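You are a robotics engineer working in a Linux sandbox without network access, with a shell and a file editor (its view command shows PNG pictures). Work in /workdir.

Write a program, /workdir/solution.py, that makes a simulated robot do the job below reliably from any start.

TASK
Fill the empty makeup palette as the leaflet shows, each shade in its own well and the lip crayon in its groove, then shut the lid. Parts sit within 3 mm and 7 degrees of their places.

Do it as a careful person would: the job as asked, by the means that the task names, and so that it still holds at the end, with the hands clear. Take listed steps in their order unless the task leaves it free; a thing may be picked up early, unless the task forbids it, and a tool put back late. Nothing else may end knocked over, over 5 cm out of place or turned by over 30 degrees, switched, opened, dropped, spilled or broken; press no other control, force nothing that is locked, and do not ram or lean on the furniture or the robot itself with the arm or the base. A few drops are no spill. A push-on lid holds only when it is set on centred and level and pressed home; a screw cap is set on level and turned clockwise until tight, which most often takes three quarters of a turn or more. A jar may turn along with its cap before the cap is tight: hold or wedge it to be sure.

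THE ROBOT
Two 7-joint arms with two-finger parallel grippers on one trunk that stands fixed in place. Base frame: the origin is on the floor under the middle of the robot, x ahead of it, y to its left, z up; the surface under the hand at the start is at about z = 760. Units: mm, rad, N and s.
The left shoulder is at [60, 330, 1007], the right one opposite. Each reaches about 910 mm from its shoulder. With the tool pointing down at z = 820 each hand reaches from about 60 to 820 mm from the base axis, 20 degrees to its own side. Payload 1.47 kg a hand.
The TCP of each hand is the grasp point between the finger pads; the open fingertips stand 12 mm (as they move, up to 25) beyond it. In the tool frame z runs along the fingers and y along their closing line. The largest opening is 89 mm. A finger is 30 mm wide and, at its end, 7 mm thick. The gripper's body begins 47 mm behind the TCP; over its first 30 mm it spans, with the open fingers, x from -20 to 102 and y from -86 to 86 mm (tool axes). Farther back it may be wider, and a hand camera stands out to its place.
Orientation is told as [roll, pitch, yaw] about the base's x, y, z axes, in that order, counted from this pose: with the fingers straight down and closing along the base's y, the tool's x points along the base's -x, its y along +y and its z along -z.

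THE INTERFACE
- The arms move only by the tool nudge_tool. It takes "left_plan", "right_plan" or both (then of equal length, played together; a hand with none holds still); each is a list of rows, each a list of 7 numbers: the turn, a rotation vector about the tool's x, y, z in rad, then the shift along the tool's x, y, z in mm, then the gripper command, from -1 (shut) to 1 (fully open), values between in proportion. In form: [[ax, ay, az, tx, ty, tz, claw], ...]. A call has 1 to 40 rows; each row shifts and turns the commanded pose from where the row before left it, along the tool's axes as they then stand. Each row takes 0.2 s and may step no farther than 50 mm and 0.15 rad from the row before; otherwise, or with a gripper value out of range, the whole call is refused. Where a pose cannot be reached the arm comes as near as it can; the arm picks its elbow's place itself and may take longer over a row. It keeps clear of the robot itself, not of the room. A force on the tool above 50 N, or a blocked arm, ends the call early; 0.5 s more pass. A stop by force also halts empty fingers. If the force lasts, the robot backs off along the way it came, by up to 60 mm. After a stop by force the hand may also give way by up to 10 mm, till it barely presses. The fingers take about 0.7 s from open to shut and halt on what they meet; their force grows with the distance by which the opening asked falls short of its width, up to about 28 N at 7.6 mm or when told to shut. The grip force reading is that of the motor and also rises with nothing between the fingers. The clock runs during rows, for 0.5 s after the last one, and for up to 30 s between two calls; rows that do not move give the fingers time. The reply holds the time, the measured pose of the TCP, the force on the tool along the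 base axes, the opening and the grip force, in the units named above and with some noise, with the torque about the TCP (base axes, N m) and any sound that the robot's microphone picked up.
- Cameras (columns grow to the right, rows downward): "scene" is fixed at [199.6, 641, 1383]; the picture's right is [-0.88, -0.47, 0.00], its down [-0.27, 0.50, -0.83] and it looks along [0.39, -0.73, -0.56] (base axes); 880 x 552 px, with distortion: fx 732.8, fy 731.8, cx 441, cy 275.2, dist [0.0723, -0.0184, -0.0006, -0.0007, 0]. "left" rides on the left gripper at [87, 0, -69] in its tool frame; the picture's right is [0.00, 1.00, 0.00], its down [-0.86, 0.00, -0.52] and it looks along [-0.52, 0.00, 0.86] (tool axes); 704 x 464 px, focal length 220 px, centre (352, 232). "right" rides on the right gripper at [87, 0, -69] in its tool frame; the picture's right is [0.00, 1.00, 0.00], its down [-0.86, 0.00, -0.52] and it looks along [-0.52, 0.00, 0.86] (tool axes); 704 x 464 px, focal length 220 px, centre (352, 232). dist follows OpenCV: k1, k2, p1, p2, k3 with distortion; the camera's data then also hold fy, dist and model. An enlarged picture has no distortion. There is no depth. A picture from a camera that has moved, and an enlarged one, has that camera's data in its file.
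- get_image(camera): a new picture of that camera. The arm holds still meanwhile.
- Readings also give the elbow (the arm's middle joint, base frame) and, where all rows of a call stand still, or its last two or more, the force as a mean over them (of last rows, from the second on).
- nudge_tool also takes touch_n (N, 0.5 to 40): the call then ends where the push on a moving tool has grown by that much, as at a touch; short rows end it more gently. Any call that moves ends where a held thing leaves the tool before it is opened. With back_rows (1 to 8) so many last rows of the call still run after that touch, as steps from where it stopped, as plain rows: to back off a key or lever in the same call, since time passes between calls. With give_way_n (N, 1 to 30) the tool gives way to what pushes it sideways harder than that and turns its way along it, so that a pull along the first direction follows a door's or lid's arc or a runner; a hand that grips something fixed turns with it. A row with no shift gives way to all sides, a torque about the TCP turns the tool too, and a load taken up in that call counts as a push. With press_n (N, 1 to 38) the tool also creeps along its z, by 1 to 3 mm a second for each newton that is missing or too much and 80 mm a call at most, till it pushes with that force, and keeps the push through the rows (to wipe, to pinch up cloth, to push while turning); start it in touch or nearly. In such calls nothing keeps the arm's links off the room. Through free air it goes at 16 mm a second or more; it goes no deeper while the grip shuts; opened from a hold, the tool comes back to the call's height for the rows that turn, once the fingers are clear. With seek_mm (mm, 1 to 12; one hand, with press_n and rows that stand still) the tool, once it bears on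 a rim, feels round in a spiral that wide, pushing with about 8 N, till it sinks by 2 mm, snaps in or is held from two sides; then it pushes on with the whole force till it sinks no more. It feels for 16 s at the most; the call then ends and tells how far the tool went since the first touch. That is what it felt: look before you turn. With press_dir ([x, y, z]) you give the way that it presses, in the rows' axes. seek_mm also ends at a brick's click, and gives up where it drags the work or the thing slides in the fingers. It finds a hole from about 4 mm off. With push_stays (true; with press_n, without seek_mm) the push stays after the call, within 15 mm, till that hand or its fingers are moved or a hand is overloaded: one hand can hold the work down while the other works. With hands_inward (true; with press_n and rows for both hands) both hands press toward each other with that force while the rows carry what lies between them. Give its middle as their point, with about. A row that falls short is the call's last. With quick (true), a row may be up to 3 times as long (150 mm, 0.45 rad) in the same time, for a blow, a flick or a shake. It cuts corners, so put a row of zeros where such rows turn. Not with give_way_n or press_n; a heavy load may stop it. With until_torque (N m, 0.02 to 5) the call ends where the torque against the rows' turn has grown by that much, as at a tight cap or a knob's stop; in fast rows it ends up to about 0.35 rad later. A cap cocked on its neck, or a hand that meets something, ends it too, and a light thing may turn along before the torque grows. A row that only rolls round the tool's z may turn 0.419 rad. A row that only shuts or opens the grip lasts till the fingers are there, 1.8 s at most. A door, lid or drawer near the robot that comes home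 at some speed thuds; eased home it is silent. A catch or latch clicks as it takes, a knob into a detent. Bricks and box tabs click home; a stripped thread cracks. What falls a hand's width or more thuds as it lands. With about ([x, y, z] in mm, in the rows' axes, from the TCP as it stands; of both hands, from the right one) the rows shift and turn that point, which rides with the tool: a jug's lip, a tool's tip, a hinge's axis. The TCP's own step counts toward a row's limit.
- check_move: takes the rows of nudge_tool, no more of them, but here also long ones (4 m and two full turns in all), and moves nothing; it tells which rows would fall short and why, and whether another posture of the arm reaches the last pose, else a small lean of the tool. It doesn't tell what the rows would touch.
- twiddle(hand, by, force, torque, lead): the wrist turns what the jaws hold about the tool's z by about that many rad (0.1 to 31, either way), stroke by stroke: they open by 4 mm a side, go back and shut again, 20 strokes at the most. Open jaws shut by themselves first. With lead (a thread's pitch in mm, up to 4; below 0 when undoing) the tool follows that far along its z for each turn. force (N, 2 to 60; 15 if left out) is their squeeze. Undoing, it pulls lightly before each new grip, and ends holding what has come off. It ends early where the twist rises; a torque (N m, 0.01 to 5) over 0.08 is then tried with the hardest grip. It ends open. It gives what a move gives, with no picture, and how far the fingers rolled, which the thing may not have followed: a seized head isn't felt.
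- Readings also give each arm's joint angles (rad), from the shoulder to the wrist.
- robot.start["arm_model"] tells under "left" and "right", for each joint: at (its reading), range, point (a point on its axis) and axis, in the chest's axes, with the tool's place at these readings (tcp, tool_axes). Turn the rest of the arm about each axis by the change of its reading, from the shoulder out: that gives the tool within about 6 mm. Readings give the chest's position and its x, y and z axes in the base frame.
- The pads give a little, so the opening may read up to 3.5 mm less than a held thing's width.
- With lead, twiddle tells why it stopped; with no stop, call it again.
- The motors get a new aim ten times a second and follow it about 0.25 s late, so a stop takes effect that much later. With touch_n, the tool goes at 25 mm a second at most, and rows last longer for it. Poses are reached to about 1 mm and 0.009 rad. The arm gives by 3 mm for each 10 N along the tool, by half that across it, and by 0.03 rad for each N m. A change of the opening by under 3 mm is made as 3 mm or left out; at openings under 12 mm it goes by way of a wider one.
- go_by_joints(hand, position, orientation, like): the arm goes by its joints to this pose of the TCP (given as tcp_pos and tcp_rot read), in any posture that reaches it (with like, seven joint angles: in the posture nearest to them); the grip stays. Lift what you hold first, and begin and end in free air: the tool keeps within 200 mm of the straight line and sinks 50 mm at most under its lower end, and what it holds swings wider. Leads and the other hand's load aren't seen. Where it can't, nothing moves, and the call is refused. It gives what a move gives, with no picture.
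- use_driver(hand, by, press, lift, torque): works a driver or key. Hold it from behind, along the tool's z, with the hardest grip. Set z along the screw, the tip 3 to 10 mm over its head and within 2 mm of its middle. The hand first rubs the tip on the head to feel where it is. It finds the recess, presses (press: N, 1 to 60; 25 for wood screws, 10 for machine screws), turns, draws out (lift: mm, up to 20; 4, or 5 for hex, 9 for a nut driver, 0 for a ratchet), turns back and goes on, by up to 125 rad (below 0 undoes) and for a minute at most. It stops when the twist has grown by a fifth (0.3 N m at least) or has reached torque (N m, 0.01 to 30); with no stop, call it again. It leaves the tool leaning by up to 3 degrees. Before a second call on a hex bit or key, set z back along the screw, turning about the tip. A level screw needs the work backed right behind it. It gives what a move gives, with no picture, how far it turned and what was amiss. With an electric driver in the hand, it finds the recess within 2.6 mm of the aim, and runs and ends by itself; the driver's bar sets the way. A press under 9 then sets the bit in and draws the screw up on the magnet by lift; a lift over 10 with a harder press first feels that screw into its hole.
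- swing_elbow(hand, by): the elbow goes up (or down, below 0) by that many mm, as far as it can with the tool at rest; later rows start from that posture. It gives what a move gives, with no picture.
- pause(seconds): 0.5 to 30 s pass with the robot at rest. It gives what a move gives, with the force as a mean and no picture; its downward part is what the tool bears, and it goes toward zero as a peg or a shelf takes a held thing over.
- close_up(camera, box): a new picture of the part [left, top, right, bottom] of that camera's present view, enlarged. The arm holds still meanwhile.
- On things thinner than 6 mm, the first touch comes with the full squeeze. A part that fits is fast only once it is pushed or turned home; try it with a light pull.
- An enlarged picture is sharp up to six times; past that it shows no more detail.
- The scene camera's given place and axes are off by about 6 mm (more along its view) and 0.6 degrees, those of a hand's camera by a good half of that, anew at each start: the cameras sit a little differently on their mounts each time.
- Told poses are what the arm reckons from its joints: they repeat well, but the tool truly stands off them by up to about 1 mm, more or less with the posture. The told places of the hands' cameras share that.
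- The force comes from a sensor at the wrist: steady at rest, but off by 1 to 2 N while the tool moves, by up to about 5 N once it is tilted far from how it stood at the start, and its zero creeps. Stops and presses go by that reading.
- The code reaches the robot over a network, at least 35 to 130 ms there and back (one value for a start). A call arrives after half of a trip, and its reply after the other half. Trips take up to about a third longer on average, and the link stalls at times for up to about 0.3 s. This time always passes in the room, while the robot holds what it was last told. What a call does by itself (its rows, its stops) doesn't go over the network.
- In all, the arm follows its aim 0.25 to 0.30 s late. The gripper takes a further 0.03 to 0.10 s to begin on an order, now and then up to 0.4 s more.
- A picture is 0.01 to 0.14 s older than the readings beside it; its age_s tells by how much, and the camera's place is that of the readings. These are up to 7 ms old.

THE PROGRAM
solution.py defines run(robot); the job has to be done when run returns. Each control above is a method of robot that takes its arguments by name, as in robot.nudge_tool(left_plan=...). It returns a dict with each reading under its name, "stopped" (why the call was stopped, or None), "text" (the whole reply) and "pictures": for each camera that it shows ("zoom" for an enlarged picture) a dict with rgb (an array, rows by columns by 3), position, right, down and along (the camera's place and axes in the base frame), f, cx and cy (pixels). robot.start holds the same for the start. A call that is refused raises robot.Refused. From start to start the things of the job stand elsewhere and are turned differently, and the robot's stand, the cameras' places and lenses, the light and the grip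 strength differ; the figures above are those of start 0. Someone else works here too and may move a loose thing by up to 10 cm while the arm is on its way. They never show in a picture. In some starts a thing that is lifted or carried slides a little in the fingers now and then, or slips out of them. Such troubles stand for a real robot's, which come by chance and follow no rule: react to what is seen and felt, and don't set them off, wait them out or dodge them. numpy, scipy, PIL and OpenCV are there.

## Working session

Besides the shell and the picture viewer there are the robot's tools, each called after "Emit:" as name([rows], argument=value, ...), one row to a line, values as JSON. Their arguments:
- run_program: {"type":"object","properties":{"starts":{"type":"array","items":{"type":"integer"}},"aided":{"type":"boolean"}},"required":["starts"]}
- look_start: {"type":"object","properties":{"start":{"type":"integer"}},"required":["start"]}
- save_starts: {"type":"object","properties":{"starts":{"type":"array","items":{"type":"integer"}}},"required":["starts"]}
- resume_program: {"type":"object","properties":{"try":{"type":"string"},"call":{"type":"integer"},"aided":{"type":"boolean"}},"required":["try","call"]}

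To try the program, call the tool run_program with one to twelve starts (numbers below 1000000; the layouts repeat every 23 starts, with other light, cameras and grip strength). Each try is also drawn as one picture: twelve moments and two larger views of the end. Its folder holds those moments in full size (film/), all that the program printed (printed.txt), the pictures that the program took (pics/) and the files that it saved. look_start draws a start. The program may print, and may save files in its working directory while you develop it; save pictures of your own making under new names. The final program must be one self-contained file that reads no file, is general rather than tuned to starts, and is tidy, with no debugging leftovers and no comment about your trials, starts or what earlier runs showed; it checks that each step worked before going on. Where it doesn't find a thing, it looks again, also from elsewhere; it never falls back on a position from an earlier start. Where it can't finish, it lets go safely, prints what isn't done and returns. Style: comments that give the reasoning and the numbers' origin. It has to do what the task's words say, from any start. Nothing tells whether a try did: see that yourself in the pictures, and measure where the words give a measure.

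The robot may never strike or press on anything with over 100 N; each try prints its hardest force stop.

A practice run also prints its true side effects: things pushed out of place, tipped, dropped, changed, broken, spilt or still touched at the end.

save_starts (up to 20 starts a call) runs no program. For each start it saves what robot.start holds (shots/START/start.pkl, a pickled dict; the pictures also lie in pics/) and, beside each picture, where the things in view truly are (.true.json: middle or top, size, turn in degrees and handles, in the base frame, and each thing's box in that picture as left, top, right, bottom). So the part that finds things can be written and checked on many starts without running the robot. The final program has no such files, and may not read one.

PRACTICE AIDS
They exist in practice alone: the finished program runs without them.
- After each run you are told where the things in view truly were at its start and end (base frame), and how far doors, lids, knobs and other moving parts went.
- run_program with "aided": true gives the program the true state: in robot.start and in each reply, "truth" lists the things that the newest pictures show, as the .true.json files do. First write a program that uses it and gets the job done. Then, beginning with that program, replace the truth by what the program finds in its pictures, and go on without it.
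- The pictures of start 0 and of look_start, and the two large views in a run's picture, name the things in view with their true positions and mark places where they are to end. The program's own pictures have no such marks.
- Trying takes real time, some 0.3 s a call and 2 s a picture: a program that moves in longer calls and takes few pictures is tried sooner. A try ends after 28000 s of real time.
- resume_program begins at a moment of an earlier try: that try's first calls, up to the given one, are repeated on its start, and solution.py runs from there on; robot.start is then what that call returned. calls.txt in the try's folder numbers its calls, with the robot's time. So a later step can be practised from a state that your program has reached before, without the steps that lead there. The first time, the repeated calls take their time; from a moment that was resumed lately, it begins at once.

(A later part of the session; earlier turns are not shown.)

Emit:
run_program(starts=[201,202,203,204,205,206,207,208,209,210,211,212])

```text
start 201: the program ran to its end; ended at 681 s after 464 calls; force stops 0; side effects: none; picture: runs/062_start201/film.png
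truly, at the start (base frame, mm): refill case middle [635.0, -68.0, 773.0], turned -90.0 degrees; eyeshadow refill middle [620.0, -235.0, 773.0], turned -74.0 degrees; eyeshadow refill middle [530.0, 144.0, 773.0], turned 113.0 degrees; eyeshadow refill middle [529.0, -317.0, 773.0], turned 3.0 degrees; eyeshadow refill middle [532.0, 51.0, 773.0], turned 24.0 degrees; eyeshadow refill middle [599.0, -287.0, 773.0], turned 151.0 degrees; eyeshadow refill middle [535.0, -169.0, 773.0], turned 47.0 degrees; eyeshadow refill middle [678.0, 107.0, 773.0], turned -14.0 degrees; eyeshadow refill middle [690.0, -228.0, 773.0], turned 169.0 degrees; blush refill middle [670.0, 172.0, 773.0], turned -86.0 degrees; blush refill middle [475.0, 37.0, 773.0], turned -73.0 degrees; lip crayon middle [512.0, -224.0, 773.0], turned -4.0 degrees; project board middle [600.0, -68.0, 765.0], turned -90.0 degrees; refill case lid middle [743.0, -69.0, 833.0], turned to 120.0 degrees (shut 0.0, open 120.0)
truly, at the end (base frame, mm): refill case middle [635.0, -68.0, 773.0], turned -90.0 degrees; eyeshadow refill middle [670.0, 21.0, 781.0], turned 0.0 degrees; eyeshadow refill middle [670.0, -22.0, 781.0], turned 89.0 degrees; eyeshadow refill middle [669.0, -64.0, 781.0], turned 90.0 degrees; eyeshadow refill middle [670.0, -106.0, 781.0], turned 90.0 degrees; eyeshadow refill middle [624.0, 20.0, 781.0], turned 180.0 degrees; eyeshadow refill middle [624.0, -21.0, 781.0], turned 90.0 degrees; eyeshadow refill middle [623.0, -63.0, 781.0], turned 0.0 degrees; eyeshadow refill middle [624.0, -106.0, 781.0], turned 180.0 degrees; blush refill middle [669.0, -153.0, 781.0], turned -86.0 degrees; blush refill middle [623.0, -152.0, 781.0], turned -74.0 degrees; lip crayon middle [589.0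, -43.0, 781.0], turned -90.0 degrees; bangle middle [679.0, 316.0, 765.0], turned -82.0 degrees
truly, parts that move: refill case lid turns from 0 (shut) to 120 (open) degrees: 120 at the start, -0 to 120 on the way, -0 at the end; mirror light knob turns from 0 (shut) to 120 (open) degrees: 0 at the start, 0 to 0 on the way, 0 at the end; mirror head turns from 0 (shut) to 180 (open) degrees: 0 at the start, 0 to 0 on the way, 0 at the end

start 202: the program ran to its end; ended at 784 s after 505 calls; force stops 0; side effects: none; picture: runs/062_start202/film.png
truly, at the start (base frame, mm): refill case middle [608.0, -108.0, 773.0], turned 89.0 degrees; eyeshadow refill middle [505.0, -254.0, 773.0], turned 18.0 degrees; eyeshadow refill middle [436.0, 0.0, 773.0], turned 167.0 degrees; eyeshadow refill middle [486.0, -361.0, 773.0], turned 180.0 degrees; eyeshadow refill middle [545.0, 83.0, 773.0], turned -173.0 degrees; eyeshadow refill middle [642.0, -269.0, 773.0], turned -90.0 degrees; eyeshadow refill middle [413.0, 60.0, 772.0], turned 133.0 degrees; eyeshadow refill middle [479.0, 136.0, 773.0], turned 131.0 degrees; eyeshadow refill middle [657.0, -402.0, 767.0], turned -41.0 degrees; blush refill middle [488.0, 64.0, 773.0], turned -132.0 degrees; blush refill middle [424.0, -110.0, 773.0], turned -178.0 degrees; lip crayon middle [422.0, -228.0, 773.0], turned -86.0 degrees; refill case lid middle [500.0, -106.0, 833.0], turned to 120.0 degrees (shut 0.0, open 120.0); project board middle [552.0, -101.0, 765.0], turned -90.0 degrees; bangle middle [629.0, 238.0, 765.0], turned -79.0 degrees
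truly, at the end (base frame, mm): refill case middle [609.0, -108.0, 773.0], turned 89.0 degrees; eyeshadow refill middle [572.0, -195.0, 781.0], turned -1.0 degrees; eyeshadow refill middle [573.0, -153.0, 781.0], turned -1.0 degrees; eyeshadow refill middle [574.0, -112.0, 781.0], turned 179.0 degrees; eyeshadow refill middle [575.0, -69.0, 781.0], turned 179.0 degrees; eyeshadow refill middle [619.0, -197.0, 781.0], turned -91.0 degrees; eyeshadow refill middle [619.0, -154.0, 781.0], turned 179.0 degrees; eyeshadow refill middle [620.0, -112.0, 781.0], turned 89.0 degrees; eyeshadow refill middle [621.0, -71.0, 781.0], turned -1.0 degrees; blush refill middle [577.0, -23.0, 781.0], turned -130.0 degrees; blush refill middle [622.0, -24.0, 781.0], turned -134.0 degrees; lip crayon middle [654.0, -133.0, 781.0], turned -91.0 degrees; bangle middle [629.0, 238.0, 765.0], turned -79.0 degrees; swatch card middle [715.0, -560.0, 760.0], turned -84.0 degrees
truly, parts that move: refill case lid turns from 0 (shut) to 120 (open) degrees: 120 at the start, 0 to 120 on the way, -0 at the end; mirror light knob turns from 0 (shut) to 120 (open) degrees: 0 at the start, 0 to 0 on the way, 0 at the end; mirror head turns from 0 (shut) to 180 (open) degrees: 0 at the start, 0 to 0 on the way, 0 at the end; gold hair clip arm turns from 0 (shut) to 24 (open) degrees: -0 at the start, -0 to -0 on the way, -0 at the end

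start 203: the program ran to its end; ended at 616 s after 399 calls; force stops 0; side effects: none; picture: runs/062_start203/film.png
truly, at the start (base frame, mm): refill case middle [587.0, -70.0, 773.0], turned -90.0 degrees; eyeshadow refill middle [460.0, 14.0, 773.0], turned -148.0 degrees; eyeshadow refill middle [507.0, 89.0, 773.0], turned 42.0 degrees; eyeshadow refill middle [496.0, -274.0, 773.0], turned -18.0 degrees; eyeshadow refill middle [465.0, 185.0, 773.0], turned 163.0 degrees; eyeshadow refill middle [470.0, -66.0, 773.0], turned 103.0 degrees; eyeshadow refill middle [523.0, 207.0, 771.0], turned -87.0 degrees; eyeshadow refill middle [406.0, 77.0, 770.0], turned -82.0 degrees; eyeshadow refill middle [505.0, -221.0, 773.0], turned -155.0 degrees; blush refill middle [638.0, 193.0, 773.0], turned 117.0 degrees; blush refill middle [690.0, -333.0, 772.0], turned 148.0 degrees; lip crayon middle [464.0, -134.0, 773.0], turned 30.0 degrees; bangle middle [606.0, 348.0, 765.0], turned -124.0 degrees; project board middle [552.0, -70.0, 765.0], turned -90.0 degrees; refill case lid middle [696.0, -70.0, 833.0], turned to 120.0 degrees (shut 0.0, open 120.0); brush washing bowl middle [761.0, 315.0, 789.0], turned -8.0 degrees
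truly, at the end (base frame, mm): refill case middle [587.0, -70.0, 773.0], turned -90.0 degrees; eyeshadow refill middle [622.0, 18.0, 781.0], turned -180.0 degrees; eyeshadow refill middle [622.0, -24.0, 781.0], turned 0.0 degrees; eyeshadow refill middle [623.0, -67.0, 781.0], turned 1.0 degrees; eyeshadow refill middle [622.0, -108.0, 781.0], turned 180.0 degrees; eyeshadow refill middle [576.0, 17.0, 781.0], turned 90.0 degrees; eyeshadow refill middle [576.0, -25.0, 781.0], turned -90.0 degrees; eyeshadow refill middle [576.0, -67.0, 781.0], turned -90.0 degrees; eyeshadow refill middle [576.0, -109.0, 781.0], turned 180.0 degrees; blush refill middle [622.0, -155.0, 781.0], turned 117.0 degrees; blush refill middle [577.0, -156.0, 781.0], turned 150.0 degrees; lip crayon middle [541.0, -45.0, 781.0], turned 89.0 degrees; bangle middle [606.0, 348.0, 765.0], turned -124.0 degrees; swatch card middle [715.0, -510.0, 760.0], turned -84.0 degrees; brush washing bowl middle [761.0, 315.0, 789.0], turned -8.0 degrees
truly, parts that move: refill case lid turns from 0 (shut) to 120 (open) degrees: 120 at the start, -0 to 120 on the way, -0 at the end; mirror light knob turns from 0 (shut) to 120 (open) degrees: 0 at the start, 0 to 0 on the way, 0 at the end

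start 204: the program ran to its end; ended at 699 s after 465 calls; force stops 0; side effects: none; picture: runs/062_start204/film.png
truly, at the start (base frame, mm): refill case middle [637.0, -20.0, 773.0], turned -90.0 degrees; eyeshadow refill middle [726.0, -247.0, 773.0], turned -29.0 degrees; eyeshadow refill middle [530.0, 234.0, 773.0], turned -159.0 degrees; eyeshadow refill middle [507.0, -192.0, 773.0], turned 170.0 degrees; eyeshadow refill middle [458.0, 244.0, 771.0], turned 17.0 degrees; eyeshadow refill middle [559.0, -270.0, 773.0], turned 156.0 degrees; eyeshadow refill middle [544.0, 150.0, 773.0], turned 46.0 degrees; eyeshadow refill middle [613.0, 227.0, 773.0], turned -123.0 degrees; eyeshadow refill middle [597.0, -170.0, 773.0], turned 71.0 degrees; blush refill middle [629.0, 148.0, 773.0], turned -68.0 degrees; blush refill middle [487.0, 96.0, 773.0], turned 75.0 degrees; lip crayon middle [692.0, -178.0, 773.0], turned -162.0 degrees; project board middle [602.0, -20.0, 765.0], turned -90.0 degrees; bangle middle [663.0, 336.0, 765.0], turned -69.0 degrees; refill case lid middle [746.0, -20.0, 833.0], turned to 120.0 degrees (shut 0.0, open 120.0)
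truly, at the end (base frame, mm): refill case middle [637.0, -20.0, 773.0], turned -90.0 degrees; eyeshadow refill middle [673.0, 68.0, 781.0], turned 0.0 degrees; eyeshadow refill middle [672.0, 27.0, 781.0], turned -180.0 degrees; eyeshadow refill middle [672.0, -15.0, 781.0], turned 179.0 degrees; eyeshadow refill middle [672.0, -58.0, 781.0], turned 0.0 degrees; eyeshadow refill middle [627.0, 68.0, 781.0], turned 180.0 degrees; eyeshadow refill middle [627.0, 27.0, 781.0], turned 90.0 degrees; eyeshadow refill middle [627.0, -16.0, 781.0], turned -91.0 degrees; eyeshadow refill middle [626.0, -57.0, 781.0], turned 90.0 degrees; blush refill middle [673.0, -105.0, 781.0], turned -100.0 degrees; blush refill middle [626.0, -105.0, 781.0], turned 75.0 degrees; lip crayon middle [591.0, 6.0, 781.0], turned -90.0 degrees; bangle middle [663.0, 336.0, 765.0], turned -69.0 degrees; swatch card middle [765.0, -460.0, 760.0], turned -84.0 degrees
truly, parts that move: refill case lid turns from 0 (shut) to 120 (open) degrees: 120 at the start, -0 to 120 on the way, -0 at the end; mirror light knob turns from 0 (shut) to 120 (open) degrees: 0 at the start, 0 to 0 on the way, 0 at the end; mirror head turns from 0 (shut) to 180 (open) degrees: 0 at the start, 0 to 0 on the way, 0 at the end

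start 205: the program ran to its end; ended at 2312 s after 1469 calls; force stops 0; side effects: none; picture: runs/062_start205/film.png
truly, at the start (base frame, mm): refill case middle [587.0, 30.0, 773.0], turned -90.0 degrees; eyeshadow refill middle [459.0, -208.0, 773.0], turned 4.0 degrees; eyeshadow refill middle [581.0, 306.0, 771.0], turned -103.0 degrees; eyeshadow refill middle [618.0, -230.0, 773.0], turned 115.0 degrees; eyeshadow refill middle [440.0, 151.0, 773.0], turned 7.0 degrees; eyeshadow refill middle [484.0, 30.0, 773.0], turned -18.0 degrees; eyeshadow refill middle [493.0, 225.0, 773.0], turned 137.0 degrees; eyeshadow refill middle [585.0, 200.0, 773.0], turned 52.0 degrees; eyeshadow refill middle [676.0, -244.0, 772.0], turned -32.0 degrees; blush refill middle [492.0, 303.0, 772.0], turned 108.0 degrees; blush refill middle [583.0, -172.0, 773.0], turned -2.0 degrees; lip crayon middle [447.0, -72.0, 773.0], turned 117.0 degrees; project board middle [552.0, 30.0, 765.0], turned -90.0 degrees; bangle middle [592.0, 413.0, 765.0], turned -56.0 degrees; refill case lid middle [696.0, 30.0, 833.0], turned to 120.0 degrees (shut 0.0, open 120.0)
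truly, at the end (base frame, mm): refill case middle [588.0, 30.0, 773.0], turned -90.0 degrees; eyeshadow refill middle [622.0, 118.0, 781.0], turned 0.0 degrees; eyeshadow refill middle [622.0, 76.0, 781.0], turned -180.0 degrees; eyeshadow refill middle [622.0, 34.0, 781.0], turned 180.0 degrees; eyeshadow refill middle [622.0, -9.0, 781.0], turned 180.0 degrees; eyeshadow refill middle [577.0, 117.0, 781.0], turned 0.0 degrees; eyeshadow refill middle [577.0, 75.0, 781.0], turned 180.0 degrees; eyeshadow refill middle [577.0, 33.0, 781.0], turned 90.0 degrees; eyeshadow refill middle [577.0, -8.0, 781.0], turned 0.0 degrees; blush refill middle [622.0, -56.0, 781.0], turned 32.0 degrees; blush refill middle [577.0, -56.0, 781.0], turned -3.0 degrees; lip crayon middle [541.0, 54.0, 781.0], turned 90.0 degrees; bangle middle [592.0, 413.0, 765.0], turned -56.0 degrees; swatch card middle [715.0, -410.0, 760.0], turned -84.0 degrees; palette lid middle [745.0, -515.0, 771.0], turned to -0.0 degrees (shut 0.0, open 135.0); eyeshadow palette middle [745.0, -515.0, 764.0], turned -35.0 degrees
truly, parts that move: refill case lid turns from 0 (shut) to 120 (open) degrees: 120 at the start, -0 to 120 on the way, -0 at the end; palette lid turns from 0 (shut) to 135 (open) degrees: -0 at the start, -0 to -0 on the way, -0 at the end; mirror light knob turns from 0 (shut) to 120 (open) degrees: 0 at the start, 0 to 0 on the way, 0 at the end; mirror head turns from 0 (shut) to 180 (open) degrees: 0 at the start, 0 to 0 on the way, 0 at the end

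start 206: the program ran to its end; ended at 901 s after 541 calls; force stops 0; side effects: none; picture: runs/062_start206/film.png
truly, at the start (base frame, mm): refill case middle [587.0, -20.0, 773.0], turned -90.0 degrees; eyeshadow refill middle [621.0, -283.0, 773.0], turned 110.0 degrees; eyeshadow refill middle [634.0, 198.0, 773.0], turned -105.0 degrees; eyeshadow refill middle [492.0, -129.0, 773.0], turned 95.0 degrees; eyeshadow refill middle [534.0, 196.0, 773.0], turned -122.0 degrees; eyeshadow refill middle [419.0, -161.0, 773.0], turned -95.0 degrees; eyeshadow refill middle [461.0, 204.0, 773.0], turned -168.0 degrees; eyeshadow refill middle [423.0, 135.0, 773.0], turned 18.0 degrees; eyeshadow refill middle [682.0, -311.0, 767.0], turned -116.0 degrees; blush refill middle [433.0, 64.0, 773.0], turned -159.0 degrees; blush refill middle [663.0, -169.0, 773.0], turned 81.0 degrees; lip crayon middle [551.0, -215.0, 773.0], turned 129.0 degrees; project board middle [552.0, -20.0, 765.0], turned -90.0 degrees; refill case lid middle [696.0, -20.0, 833.0], turned to 120.0 degrees (shut 0.0, open 120.0); palette leaflet middle [800.0, 79.0, 893.0], turned -90.0 degrees
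truly, at the end (base frame, mm): refill case middle [587.0, -20.0, 773.0], turned -90.0 degrees; eyeshadow refill middle [622.0, 68.0, 781.0], turned -180.0 degrees; eyeshadow refill middle [622.0, 26.0, 781.0], turned -180.0 degrees; eyeshadow refill middle [621.0, -16.0, 781.0], turned 90.0 degrees; eyeshadow refill middle [621.0, -58.0, 781.0], turned 180.0 degrees; eyeshadow refill middle [576.0, 68.0, 781.0], turned -90.0 degrees; eyeshadow refill middle [576.0, 25.0, 781.0], turned -90.0 degrees; eyeshadow refill middle [576.0, -17.0, 781.0], turned 0.0 degrees; eyeshadow refill middle [576.0, -59.0, 781.0], turned -90.0 degrees; blush refill middle [622.0, -105.0, 781.0], turned -159.0 degrees; blush refill middle [577.0, -105.0, 781.0], turned -128.0 degrees; lip crayon middle [541.0, 5.0, 781.0], turned 90.0 degrees; bangle middle [582.0, 349.0, 765.0], turned -100.0 degrees; swatch card middle [715.0, -460.0, 760.0], turned -84.0 degrees; palette lid middle [745.0, -565.0, 771.0], turned to -0.0 degrees (shut 0.0, open 135.0); brush washing bowl middle [773.0, 367.0, 789.0], turned -3.0 degrees
truly, parts that move: refill case lid turns from 0 (shut) to 120 (open) degrees: 120 at the start, -0 to 120 on the way, -0 at the end; palette lid turns from 0 (shut) to 135 (open) degrees: -0 at the start, -0 to -0 on the way, -0 at the end; mirror light knob turns from 0 (shut) to 120 (open) degrees: 0 at the start, 0 to 0 on the way, 0 at the end; mirror head turns from 0 (shut) to 180 (open) degrees: 0 at the start, 0 to 0 on the way, 0 at the end

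start 207: the program ran to its end; ended at 637 s after 413 calls; force stops 0; side effects: none; picture: runs/062_start207/film.png
truly, at the start (base frame, mm): refill case middle [637.0, -20.0, 773.0], turned -90.0 degrees; eyeshadow refill middle [731.0, -293.0, 773.0], turned -73.0 degrees; eyeshadow refill middle [468.0, 165.0, 773.0], turned 78.0 degrees; eyeshadow refill middle [528.0, -147.0, 773.0], turned 82.0 degrees; eyeshadow refill middle [474.0, 98.0, 773.0], turned 76.0 degrees; eyeshadow refill middle [538.0, 15.0, 773.0], turned -64.0 degrees; eyeshadow refill middle [570.0, 242.0, 773.0], turned 41.0 degrees; eyeshadow refill middle [668.0, 156.0, 773.0], turned -16.0 degrees; eyeshadow refill middle [721.0, -218.0, 773.0], turned -157.0 degrees; blush refill middle [664.0, 268.0, 769.0], turned -123.0 degrees; blush refill middle [458.0, -115.0, 771.0], turned -6.0 degrees; lip crayon middle [534.0, -250.0, 773.0], turned -24.0 degrees; project board middle [602.0, -20.0, 765.0], turned -90.0 degrees; refill case lid middle [746.0, -20.0, 833.0], turned to 120.0 degrees (shut 0.0, open 120.0)
truly, at the end (base frame, mm): refill case middle [638.0, -20.0, 773.0], turned -90.0 degrees; eyeshadow refill middle [673.0, 68.0, 781.0], turned 0.0 degrees; eyeshadow refill middle [673.0, 26.0, 781.0], turned 0.0 degrees; eyeshadow refill middle [672.0, -16.0, 781.0], turned 90.0 degrees; eyeshadow refill middle [673.0, -58.0, 781.0], turned 90.0 degrees; eyeshadow refill middle [627.0, 68.0, 781.0], turned -90.0 degrees; eyeshadow refill middle [627.0, 26.0, 781.0], turned -1.0 degrees; eyeshadow refill middle [627.0, -16.0, 781.0], turned -1.0 degrees; eyeshadow refill middle [627.0, -59.0, 781.0], turned 180.0 degrees; blush refill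 middle [673.0, -106.0, 781.0], turned 149.0 degrees; blush refill middle [626.0, -105.0, 781.0], turned -6.0 degrees; lip crayon middle [592.0, 4.0, 781.0], turned -90.0 degrees; bangle middle [643.0, 413.0, 765.0], turned -77.0 degrees; swatch card middle [765.0, -460.0, 760.0], turned -84.0 degrees
truly, parts that move: refill case lid turns from 0 (shut) to 120 (open) degrees: 120 at the start, -0 to 120 on the way, -0 at the end; mirror light knob turns from 0 (shut) to 120 (open) degrees: 0 at the start, 0 to 0 on the way, 0 at the end; mirror head turns from 0 (shut) to 180 (open) degrees: 0 at the start, 0 to 0 on the way, 0 at the end

start 208: the program ran to its end; ended at 803 s after 470 calls; force stops 0; side effects: none; picture: runs/062_start208/film.png
truly, at the start (base frame, mm): refill case middle [712.0, -55.0, 773.0], turned 89.0 degrees; eyeshadow refill middle [773.0, -347.0, 771.0], turned -54.0 degrees; eyeshadow refill middle [579.0, 70.0, 773.0], turned 146.0 degrees; eyeshadow refill middle [541.0, -282.0, 773.0], turned 40.0 degrees; eyeshadow refill middle [600.0, 220.0, 767.0], turned -74.0 degrees; eyeshadow refill middle [597.0, -344.0, 772.0], turned -149.0 degrees; eyeshadow refill middle [567.0, 154.0, 773.0], turned -117.0 degrees; eyeshadow refill middle [667.0, 142.0, 773.0], turned 88.0 degrees; eyeshadow refill middle [543.0, -218.0, 773.0], turned -49.0 degrees; blush refill middle [719.0, 168.0, 773.0], turned -11.0 degrees; blush refill middle [621.0, -273.0, 773.0], turned -76.0 degrees; lip crayon middle [525.0, -37.0, 773.0], turned -75.0 degrees; refill case lid middle [603.0, -53.0, 833.0], turned to 120.0 degrees (shut 0.0, open 120.0); project board middle [652.0, -70.0, 765.0], turned -90.0 degrees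; bangle middle [677.0, 310.0, 765.0], turned -89.0 degrees
truly, at the end (base frame, mm): refill case middle [713.0, -55.0, 773.0], turned 89.0 degrees; eyeshadow refill middle [677.0, -143.0, 781.0], turned -1.0 degrees; eyeshadow refill middle [678.0, -101.0, 781.0], turned 179.0 degrees; eyeshadow refill middle [679.0, -58.0, 781.0], turned -1.0 degrees; eyeshadow refill middle [679.0, -16.0, 781.0], turned -91.0 degrees; eyeshadow refill middle [723.0, -144.0, 781.0], turned -91.0 degrees; eyeshadow refill middle [724.0, -102.0, 781.0], turned -91.0 degrees; eyeshadow refill middle [724.0, -59.0, 781.0], turned 89.0 degrees; eyeshadow refill middle [725.0, -17.0, 781.0], turned 179.0 degrees; blush refill middle [680.0, 31.0, 781.0], turned -11.0 degrees; blush refill middle [726.0, 30.0, 781.0], turned -76.0 degrees; lip crayon middle [759.0, -81.0, 781.0], turned 89.0 degrees; bangle middle [677.0, 310.0, 765.0], turned -89.0 degrees
truly, parts that move: refill case lid turns from 0 (shut) to 120 (open) degrees: 120 at the start, -0 to 120 on the way, -0 at the end; mirror head turns from 0 (shut) to 180 (open) degrees: 0 at the start, 0 to 0 on the way, 0 at the end; mirror light knob turns from 0 (shut) to 120 (open) degrees: 0 at the start, 0 to 0 on the way, 0 at the end

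start 209: the program ran to its end; ended at 576 s after 380 calls; force stops 0; side effects: none; picture: runs/062_start209/film.png
truly, at the start (base frame, mm): refill case middle [537.0, 80.0, 773.0], turned -90.0 degrees; eyeshadow refill middle [478.0, -176.0, 773.0], turned -173.0 degrees; eyeshadow refill middle [466.0, 292.0, 773.0], turned -127.0 degrees; eyeshadow refill middle [528.0, -142.0, 773.0], turned -47.0 degrees; eyeshadow refill middle [380.0, 234.0, 773.0], turned -65.0 degrees; eyeshadow refill middle [607.0, -139.0, 773.0], turned 98.0 degrees; eyeshadow refill middle [538.0, 300.0, 773.0], turned 0.0 degrees; eyeshadow refill middle [397.0, 138.0, 773.0], turned 83.0 degrees; eyeshadow refill middle [419.0, -6.0, 773.0], turned 25.0 degrees; blush refill middle [560.0, 366.0, 770.0], turned -135.0 degrees; blush refill middle [372.0, 73.0, 773.0], turned -105.0 degrees; lip crayon middle [371.0, -110.0, 773.0], turned -123.0 degrees; refill case lid middle [646.0, 80.0, 833.0], turned to 120.0 degrees (shut 0.0, open 120.0); project board middle [502.0, 80.0, 765.0], turned -90.0 degrees; bangle middle [575.0, 458.0, 765.0], turned -72.0 degrees; palette leaflet middle [750.0, 155.0, 893.0], turned -90.0 degrees
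truly, at the end (base frame, mm): refill case middle [537.0, 79.0, 773.0], turned -90.0 degrees; eyeshadow refill middle [572.0, 167.0, 781.0], turned -180.0 degrees; eyeshadow refill middle [572.0, 125.0, 781.0], turned -180.0 degrees; eyeshadow refill middle [572.0, 84.0, 781.0], turned -90.0 degrees; eyeshadow refill middle [572.0, 41.0, 781.0], turned -90.0 degrees; eyeshadow refill middle [525.0, 167.0, 781.0], turned 90.0 degrees; eyeshadow refill middle [527.0, 125.0, 781.0], turned 0.0 degrees; eyeshadow refill middle [526.0, 83.0, 781.0], turned 90.0 degrees; eyeshadow refill middle [526.0, 42.0, 781.0], turned 0.0 degrees; blush refill middle [572.0, -6.0, 781.0], turned 150.0 degrees; blush refill middle [527.0, -6.0, 781.0], turned -105.0 degrees; lip crayon middle [491.0, 105.0, 781.0], turned -90.0 degrees; bangle middle [575.0, 458.0, 765.0], turned -72.0 degrees; swatch card middle [665.0, -360.0, 760.0], turned -84.0 degrees; brush washing bowl middle [701.0, 473.0, 789.0], turned 2.0 degrees; palette lid middle [695.0, -465.0, 771.0], turned to -0.0 degrees (shut 0.0, open 135.0)
truly, parts that move: refill case lid turns from 0 (shut) to 120 (open) degrees: 120 at the start, -0 to 120 on the way, -0 at the end; palette lid turns from 0 (shut) to 135 (open) degrees: -0 at the start, -0 to -0 on the way, -0 at the end; mirror light knob turns from 0 (shut) to 120 (open) degrees: 0 at the start, 0 to 0 on the way, 0 at the end

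start 210: the program ran to its end; ended at 835 s after 544 calls; force stops 0; side effects: none; picture: runs/062_start210/film.png
truly, at the start (base frame, mm): refill case middle [637.0, 30.0, 773.0], turned -90.0 degrees; eyeshadow refill middle [457.0, -83.0, 771.0], turned 58.0 degrees; eyeshadow refill middle [461.0, 209.0, 772.0], turned -117.0 degrees; eyeshadow refill middle [587.0, -259.0, 770.0], turned 38.0 degrees; eyeshadow refill middle [641.0, 218.0, 773.0], turned -1.0 degrees; eyeshadow refill middle [484.0, -132.0, 773.0], turned -89.0 degrees; eyeshadow refill middle [502.0, 271.0, 773.0], turned -82.0 degrees; eyeshadow refill middle [680.0, 278.0, 773.0], turned -112.0 degrees; eyeshadow refill middle [521.0, -211.0, 773.0], turned -138.0 degrees; blush refill middle [531.0, 174.0, 773.0], turned 167.0 degrees; blush refill middle [715.0, -134.0, 773.0], turned 7.0 degrees; lip crayon middle [475.0, 94.0, 773.0], turned -93.0 degrees; project board middle [602.0, 30.0, 765.0], turned -90.0 degrees; refill case lid middle [746.0, 30.0, 833.0], turned to 120.0 degrees (shut 0.0, open 120.0); bangle middle [640.0, 452.0, 765.0], turned -68.0 degrees
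truly, at the end (base frame, mm): refill case middle [637.0, 29.0, 773.0], turned -90.0 degrees; eyeshadow refill middle [672.0, 118.0, 781.0], turned 0.0 degrees; eyeshadow refill middle [672.0, 76.0, 781.0], turned -180.0 degrees; eyeshadow refill middle [672.0, 34.0, 781.0], turned 90.0 degrees; eyeshadow refill middle [672.0, -9.0, 781.0], turned -90.0 degrees; eyeshadow refill middle [627.0, 117.0, 781.0], turned -90.0 degrees; eyeshadow refill middle [626.0, 75.0, 781.0], turned -90.0 degrees; eyeshadow refill middle [626.0, 33.0, 781.0], turned -90.0 degrees; eyeshadow refill middle [626.0, -8.0, 781.0], turned -180.0 degrees; blush refill middle [672.0, -56.0, 781.0], turned 167.0 degrees; blush refill middle [627.0, -56.0, 781.0], turned 98.0 degrees; lip crayon middle [592.0, 55.0, 781.0], turned -90.0 degrees; bangle middle [640.0, 452.0, 765.0], turned -68.0 degrees; swatch card middle [765.0, -410.0, 760.0], turned -84.0 degrees
truly, parts that move: refill case lid turns from 0 (shut) to 120 (open) degrees: 120 at the start, -0 to 120 on the way, -0 at the end; mirror light knob turns from 0 (shut) to 120 (open) degrees: 0 at the start, 0 to 0 on the way, 0 at the end; mirror head turns from 0 (shut) to 180 (open) degrees: 0 at the start, 0 to 0 on the way, 0 at the end; palette lid turns from 0 (shut) to 135 (open) degrees: -0 at the start, -0 to -0 on the way, -0 at the end

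start 211: the program ran to its end; ended at 962 s after 615 calls; force stops 0; side effects: none; picture: runs/062_start211/film.png
truly, at the start (base frame, mm): refill case middle [714.0, -75.0, 773.0], turned 92.0 degrees; eyeshadow refill middle [535.0, -305.0, 773.0], turned 145.0 degrees; eyeshadow refill middle [544.0, 155.0, 773.0], turned -58.0 degrees; eyeshadow refill middle [509.0, -247.0, 771.0], turned 152.0 degrees; eyeshadow refill middle [708.0, 103.0, 773.0], turned -159.0 degrees; eyeshadow refill middle [693.0, -280.0, 773.0], turned 172.0 degrees; eyeshadow refill middle [587.0, 36.0, 773.0], turned -149.0 degrees; eyeshadow refill middle [645.0, 103.0, 773.0], turned -63.0 degrees; eyeshadow refill middle [613.0, -348.0, 771.0], turned 51.0 degrees; blush refill middle [694.0, 177.0, 773.0], turned -152.0 degrees; blush refill middle [567.0, -162.0, 773.0], turned -127.0 degrees; lip crayon middle [547.0, -70.0, 773.0], turned -90.0 degrees; refill case lid middle [605.0, -78.0, 833.0], turned to 120.0 degrees (shut 0.0, open 120.0); project board middle [652.0, -70.0, 765.0], turned -90.0 degrees; bangle middle [699.0, 345.0, 765.0], turned -58.0 degrees
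truly, at the end (base frame, mm): refill case middle [714.0, -75.0, 773.0], turned 92.0 degrees; eyeshadow refill middle [683.0, -165.0, 781.0], turned -178.0 degrees; eyeshadow refill middle [681.0, -122.0, 781.0], turned -88.0 degrees; eyeshadow refill middle [680.0, -81.0, 781.0], turned -178.0 degrees; eyeshadow refill middle [678.0, -39.0, 781.0], turned -178.0 degrees; eyeshadow refill middle [729.0, -163.0, 781.0], turned -178.0 degrees; eyeshadow refill middle [727.0, -120.0, 781.0], turned -178.0 degrees; eyeshadow refill middle [726.0, -78.0, 781.0], turned -88.0 degrees; eyeshadow refill middle [725.0, -36.0, 781.0], turned 92.0 degrees; blush refill middle [676.0, 8.0, 781.0], turned -150.0 degrees; blush refill middle [723.0, 10.0, 781.0], turned -125.0 degrees; lip crayon middle [762.0, -99.0, 781.0], turned 92.0 degrees; bangle middle [699.0, 345.0, 765.0], turned -58.0 degrees
truly, parts that move: refill case lid turns from 0 (shut) to 120 (open) degrees: 120 at the start, -0 to 120 on the way, -0 at the end; mirror light knob turns from 0 (shut) to 120 (open) degrees: 0 at the start, 0 to 0 on the way, 0 at the end; mirror head turns from 0 (shut) to 180 (open) degrees: 0 at the start, 0 to 0 on the way, 0 at the end

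start 212: the program ran to its end; ended at 604 s after 412 calls; force stops 0; side effects: none; picture: runs/062_start212/film.png
truly, at the start (base frame, mm): refill case middle [537.0, -70.0, 773.0], turned -90.0 degrees; eyeshadow refill middle [372.0, -250.0, 773.0], turned 174.0 degrees; eyeshadow refill middle [420.0, -5.0, 773.0], turned 155.0 degrees; eyeshadow refill middle [463.0, -359.0, 767.0], turned -8.0 degrees; eyeshadow refill middle [560.0, 129.0, 773.0], turned 87.0 degrees; eyeshadow refill middle [604.0, -324.0, 773.0], turned 101.0 degrees; eyeshadow refill middle [472.0, 220.0, 767.0], turned 77.0 degrees; eyeshadow refill middle [412.0, 161.0, 773.0], turned -123.0 degrees; eyeshadow refill middle [444.0, -291.0, 773.0], turned 95.0 degrees; blush refill middle [578.0, 188.0, 773.0], turned -163.0 degrees; blush refill middle [551.0, -245.0, 773.0], turned -11.0 degrees; lip crayon middle [368.0, 38.0, 773.0], turned -78.0 degrees; project board middle [502.0, -70.0, 765.0], turned -90.0 degrees; refill case lid middle [646.0, -70.0, 833.0], turned to 120.0 degrees (shut 0.0, open 120.0); palette leaflet middle [750.0, 5.0, 893.0], turned -90.0 degrees; bangle middle [554.0, 342.0, 765.0], turned -82.0 degrees
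truly, at the end (base frame, mm): refill case middle [537.0, -70.0, 773.0], turned -90.0 degrees; eyeshadow refill middle [572.0, 18.0, 781.0], turned 180.0 degrees; eyeshadow refill middle [572.0, -24.0, 781.0], turned 180.0 degrees; eyeshadow refill middle [572.0, -66.0, 781.0], turned 90.0 degrees; eyeshadow refill middle [572.0, -108.0, 781.0], turned 90.0 degrees; eyeshadow refill middle [526.0, 18.0, 781.0], turned 90.0 degrees; eyeshadow refill middle [527.0, -24.0, 781.0], turned 90.0 degrees; eyeshadow refill middle [527.0, -65.0, 781.0], turned -90.0 degrees; eyeshadow refill middle [526.0, -107.0, 781.0], turned 90.0 degrees; blush refill middle [571.0, -155.0, 781.0], turned -178.0 degrees; blush refill middle [526.0, -155.0, 781.0], turned -11.0 degrees; lip crayon middle [491.0, -45.0, 781.0], turned -90.0 degrees; bangle middle [554.0, 342.0, 765.0], turned -82.0 degrees; swatch card middle [665.0, -510.0, 760.0], turned -84.0 degrees; brush washing bowl middle [700.0, 319.0, 789.0], turned -8.0 degrees; palette lid middle [695.0, -615.0, 771.0], turned to -0.0 degrees (shut 0.0, open 135.0)
truly, parts that move: refill case lid turns from 0 (shut) to 120 (open) degrees: 120 at the start, -0 to 120 on the way, -0 at the end; palette lid turns from 0 (shut) to 135 (open) degrees: -0 at the start, -0 to -0 on the way, -0 at the end; mirror light knob turns from 0 (shut) to 120 (open) degrees: 0 at the start, 0 to 0 on the way, 0 at the end
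```

```bash
cd /workdir; for d in runs/062_*; do echo "$d: $(cat $d/printed.txt | head -5)"; done; head -5 runs/062_start205/calls.txt; ls runs/062_start205/pics | wc -l
```

```text
runs/062_start201: 
runs/062_start202: 
runs/062_start203: 
runs/062_start204: 
runs/062_start205: 
runs/062_start206: 
runs/062_start207: 
runs/062_start208: 
runs/062_start209: 
runs/062_start210: 
runs/062_start211: 
runs/062_start212: 
1 3.4 s nudge_tool
2 5.4 s nudge_tool
3 5.5 s close_up
4 7.5 s nudge_tool
5 7.6 s close_up
538
```

View /workdir/runs/062_start205/film.png

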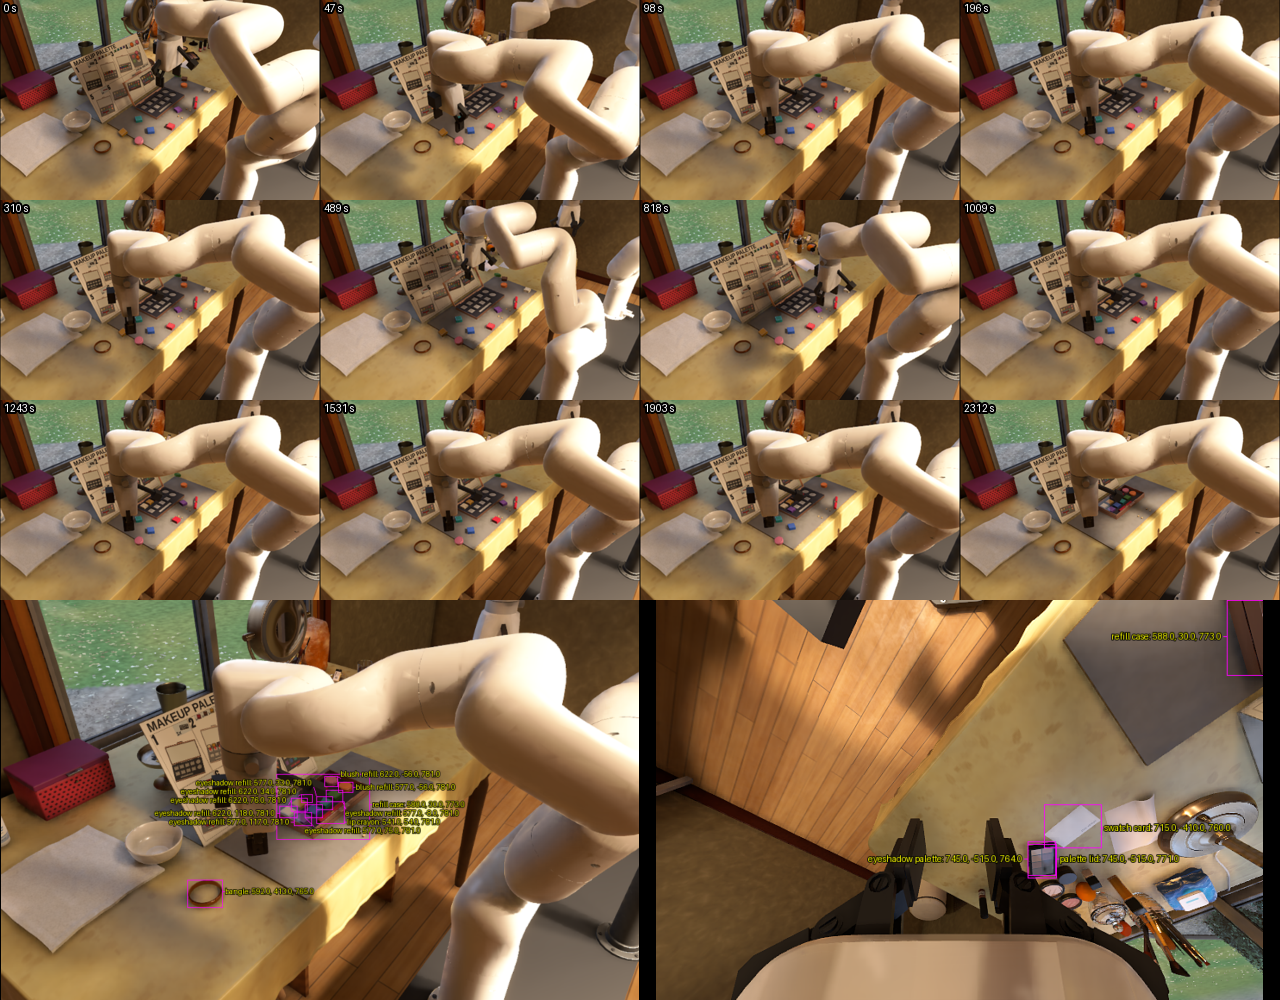

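```bash
cd /workdir; sed -n 1,140p runs/062_start205/calls.txt | awk '{printf "%s | ", $0} NR%5==0{print ""}'; echo; cat src/f_arm.py
```

```text
1 3.4 s nudge_tool | 2 5.4 s nudge_tool | 3 5.5 s close_up | 4 7.5 s nudge_tool | 5 7.6 s close_up | 
6 11.2 s nudge_tool | 7 11.3 s close_up | 8 12.3 s swing_elbow | 9 15.3 s nudge_tool | 10 16.6 s swing_elbow | 
11 19.4 s nudge_tool | 12 19.5 s close_up | 13 21.5 s nudge_tool | 14 21.7 s close_up | 15 25.2 s nudge_tool | 
16 25.3 s close_up | 17 28.9 s nudge_tool | 18 29.0 s close_up | 19 29.5 s close_up | 20 31.2 s nudge_tool | 
21 31.3 s close_up | 22 33.8 s nudge_tool | 23 33.9 s close_up | 24 36.2 s nudge_tool | 25 36.4 s close_up | 
26 38.4 s nudge_tool | 27 38.5 s close_up | 28 40.8 s nudge_tool | 29 40.9 s close_up | 30 43.0 s nudge_tool | 
31 43.2 s close_up | 32 45.3 s nudge_tool | 33 45.4 s close_up | 34 47.3 s nudge_tool | 35 47.4 s close_up | 
36 50.3 s nudge_tool | 37 51.5 s swing_elbow | 38 54.9 s nudge_tool | 39 55.0 s close_up | 40 56.9 s nudge_tool | 
41 57.0 s close_up | 42 58.8 s nudge_tool | 43 58.9 s close_up | 44 61.0 s nudge_tool | 45 61.1 s close_up | 
46 62.5 s swing_elbow | 47 64.1 s nudge_tool | 48 64.2 s close_up | 49 66.0 s nudge_tool | 50 66.2 s close_up | 
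51 68.5 s nudge_tool | 52 68.6 s close_up | 53 72.0 s nudge_tool | 54 73.1 s swing_elbow | 55 76.0 s nudge_tool | 
56 76.1 s close_up | 57 79.1 s nudge_tool | 58 81.4 s nudge_tool | 59 81.5 s close_up | 60 83.7 s nudge_tool | 
61 83.8 s close_up | 62 85.9 s nudge_tool | 63 86.0 s close_up | 64 89.5 s nudge_tool | 65 92.5 s nudge_tool | 
66 92.8 s close_up | 67 94.9 s nudge_tool | 68 95.2 s close_up | 69 98.0 s nudge_tool | 70 100.6 s nudge_tool | 
71 100.8 s close_up | 72 102.9 s nudge_tool | 73 103.0 s close_up | 74 105.2 s nudge_tool | 75 107.4 s nudge_tool | 
76 107.6 s close_up | 77 109.9 s nudge_tool | 78 111.8 s nudge_tool | 79 111.9 s close_up | 80 114.8 s nudge_tool | 
81 114.9 s close_up | 82 118.2 s nudge_tool | 83 120.2 s nudge_tool | 84 120.3 s close_up | 85 122.5 s nudge_tool | 
86 122.6 s close_up | 87 125.3 s nudge_tool | 88 126.8 s nudge_tool | 89 126.9 s close_up | 90 129.0 s nudge_tool | 
91 129.1 s close_up | 92 131.6 s nudge_tool | 93 134.3 s nudge_tool | 94 134.4 s close_up | 95 137.4 s nudge_tool | 
96 139.8 s nudge_tool | 97 140.0 s close_up | 98 142.8 s nudge_tool | 99 144.8 s nudge_tool | 100 144.9 s close_up | 
101 147.3 s nudge_tool | 102 148.9 s nudge_tool | 103 149.0 s close_up | 104 181.9 s nudge_tool | 105 182.0 s close_up | 
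106 184.1 s nudge_tool | 107 184.2 s close_up | 108 186.8 s nudge_tool | 109 188.0 s swing_elbow | 110 191.3 s nudge_tool | 
111 191.4 s close_up | 112 195.9 s nudge_tool | 113 198.6 s nudge_tool | 114 198.7 s close_up | 115 200.8 s nudge_tool | 
116 200.9 s close_up | 117 203.3 s nudge_tool | 118 206.6 s nudge_tool | 119 206.7 s close_up | 120 209.5 s nudge_tool | 
121 209.6 s close_up | 122 212.9 s nudge_tool | 123 216.1 s nudge_tool | 124 216.2 s close_up | 125 219.5 s nudge_tool | 
126 222.5 s nudge_tool | 127 222.7 s close_up | 128 227.0 s nudge_tool | 129 230.1 s nudge_tool | 130 230.2 s close_up | 
131 232.3 s nudge_tool | 132 232.4 s close_up | 133 235.2 s nudge_tool | 134 238.3 s nudge_tool | 135 238.4 s close_up | 
136 242.7 s nudge_tool | 137 245.8 s nudge_tool | 138 245.9 s close_up | 139 248.0 s nudge_tool | 140 248.1 s close_up | 



# ---------------------------------------------------------------------------------------------
# An arm
# ---------------------------------------------------------------------------------------------

class Trouble(Exception):
    """A step didn't work out. The job looks again and tries anew."""


class Missing(Trouble):
    """A part wasn't found in a search of the whole table, so trying again at once is of no use."""


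class OutOfReach(Trouble):
    """No hand can look at this place. Nothing has moved, so a search can go on elsewhere."""


class Arm:
    def __init__(self, robot, hand):
        self.robot, self.hand, self.reply = robot, hand, robot.start
        self.aim = self.stance      # the commanded pose, from which a call's rows go on
        self.lag = np.zeros(6)      # how far it lately stayed behind its aim, on average
        self.opening = WIDEST       # as asked
        self.clicked = False
        self.part = None            # what it holds,
        self.held = None            # that part's pose in the tool's frame,
        self.taken_at = None        # and the tool's pose as it gripped
        self.mount = np.eye(4)
        self.first_view = View(robot.start["pictures"][hand], self.mount)
        self.camera = inverse(self.pose) @ self.first_view.told

    def reading(self, name):
        return self.reply[f"{self.hand}_{name}"]

    @property
    def pose(self):
        return frame(self.reading("tcp_pos"), Rotation.from_euler("xyz", self.reading("tcp_rot")).as_matrix() @ DOWN)

    @property
    def stance(self):
        return stance_of(self.hand, self.pose, self.reading("joint angles")[6])

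    @property
    def width(self):
        return self.reading("gripper_width")

    @property
    def splay(self):
        """How far the elbow is swung aside: the third joint reads 0 with the elbow on top."""
        return abs(self.reading("joint angles")[2])

    def play(self, stances, **options):
        """Go through these stances, one a row. Gives why the robot stopped early, or None."""
        for first in range(0, len(stances), 40):
            poses = poses_of([self.aim, *stances[first:first + 40]])
            steps = [inverse(a) @ b for a, b in zip(poses, poses[1:])]
            claw = 2 * self.opening / WIDEST - 1
            rows = [np.r_[turn_vector(step[:3, :3]), step[:3, 3], claw].tolist() for step in steps]
            self.reply = self.robot.nudge_tool(**{self.hand + "_plan": rows}, **options)
            self.clicked |= any("heard" in line and "click" in line for line in self.reply["text"].splitlines())
            self.aim = np.array(stances[first:first + 40][-1])
            say(*news(self.reply, options))
            if self.reply["stopped"] or "press_n" in options:
                self.aim, self.lag = self.stance, np.zeros(6)
                return self.reply["stopped"]
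            self.lag = (self.lag + np.clip(self.aim - self.stance, -1.5, 1.5)) / 2
        return None

    def rest(self):
        return self.play([self.aim] * 3)

    def move(self, goal, step, rest=0, **options):
        """Go straight to a stance in rows of at most `step` mm, and stay there for `rest` rows."""
        stances = between(self.aim, goal, step, np.clip(0.004 * step, 0.02, 0.135))
        return self.play([*stances[1:], *[goal] * rest], **options)

    def creep(self, pose, step, **options):
        """A short move that allows for the half millimetre by which the arm stays behind its aim."""
        return self.move(stance_of(self.hand, pose, self.reading("joint angles")[6]) + self.lag, step, **options)

    def press(self, force, offsets):
        """Push straight down while going through these level offsets, one a row."""
        stances = np.tile(self.aim, (len(offsets), 1))
        stances[:, :2] += offsets
        return self.play(stances, press_n=force, press_dir=(-self.pose[2, :3]).tolist())

    def travel(self, route, step):
        """Follow a route, halting at each corner so that it isn't cut."""
        for goal in route:
            # An arm that sets out with its elbow aside winds its shoulder up against a stop.
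            if self.splay > 0.45:
                self.reply = self.robot.swing_elbow(hand=self.hand, by=150)
            stopped = self.move(goal, step, rest=2)
            for _ in range(4):      # after a long move the elbow may still be settling
                if not stopped and np.linalg.norm((self.stance - goal)[:3]) > 2:
                    stopped = self.rest()
            if stopped:
                raise Trouble(f"the {self.hand} arm was {stopped}")
            off = self.stance - goal
            if np.linalg.norm(off[:3]) > (6 if goal[2] < 950 else 15) or np.linalg.norm(off[3:]) > 0.05:
                say("short", goal, off, self.reading("joint angles"))
                self.aim = self.stance
                raise Trouble(f"the {self.hand} arm fell short")

    def open_to(self, opening):
        if opening != self.opening:
            self.opening = opening
            self.play([self.aim] * 2)

    def grips(self, kind):
        """Whether the shut fingers stand at this part's breadth. The pads give by up to 3.5 mm."""
        return self.opening == 0 and abs(self.width - breadth(kind) + 1) < 3

    def pixel(self, pose, point):
        """Where a point shows in the camera's whole picture, with the tool at this pose."""
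        local = apply(inverse(pose @ self.camera @ self.mount), point)
        return local[:2] / max(local[2], 1) * self.first_view.f + self.first_view.centre

    def sees(self, pose, point):
        """Whether the picture would have room for a pan at this point: 25 pixels are about 30 mm."""
        return (np.abs(self.pixel(pose, point) - self.first_view.centre) < self.first_view.centre - 25).all()

    def look(self, point, zoom):
        """An enlarged picture round a point."""
        size = np.array(self.first_view.rgb.shape[1::-1])
        half = size / zoom / 2
        middle = np.clip(self.pixel(self.pose, point), half, size - half)
        box = np.r_[middle - half, middle + half].round().astype(int).tolist()
        return View(self.robot.close_up(camera=self.hand, box=box)["pictures"]["zoom"], self.mount)

    def fingers(self):
        """The fingers as solids, for what they hide."""
        inner, tip = self.width / 2, fingertip(self.width)
        return [Solid(self.pose, (-16, low, -45), (16, low + 14, tip), 1.5) for low in (inner, -inner - 14)]
```

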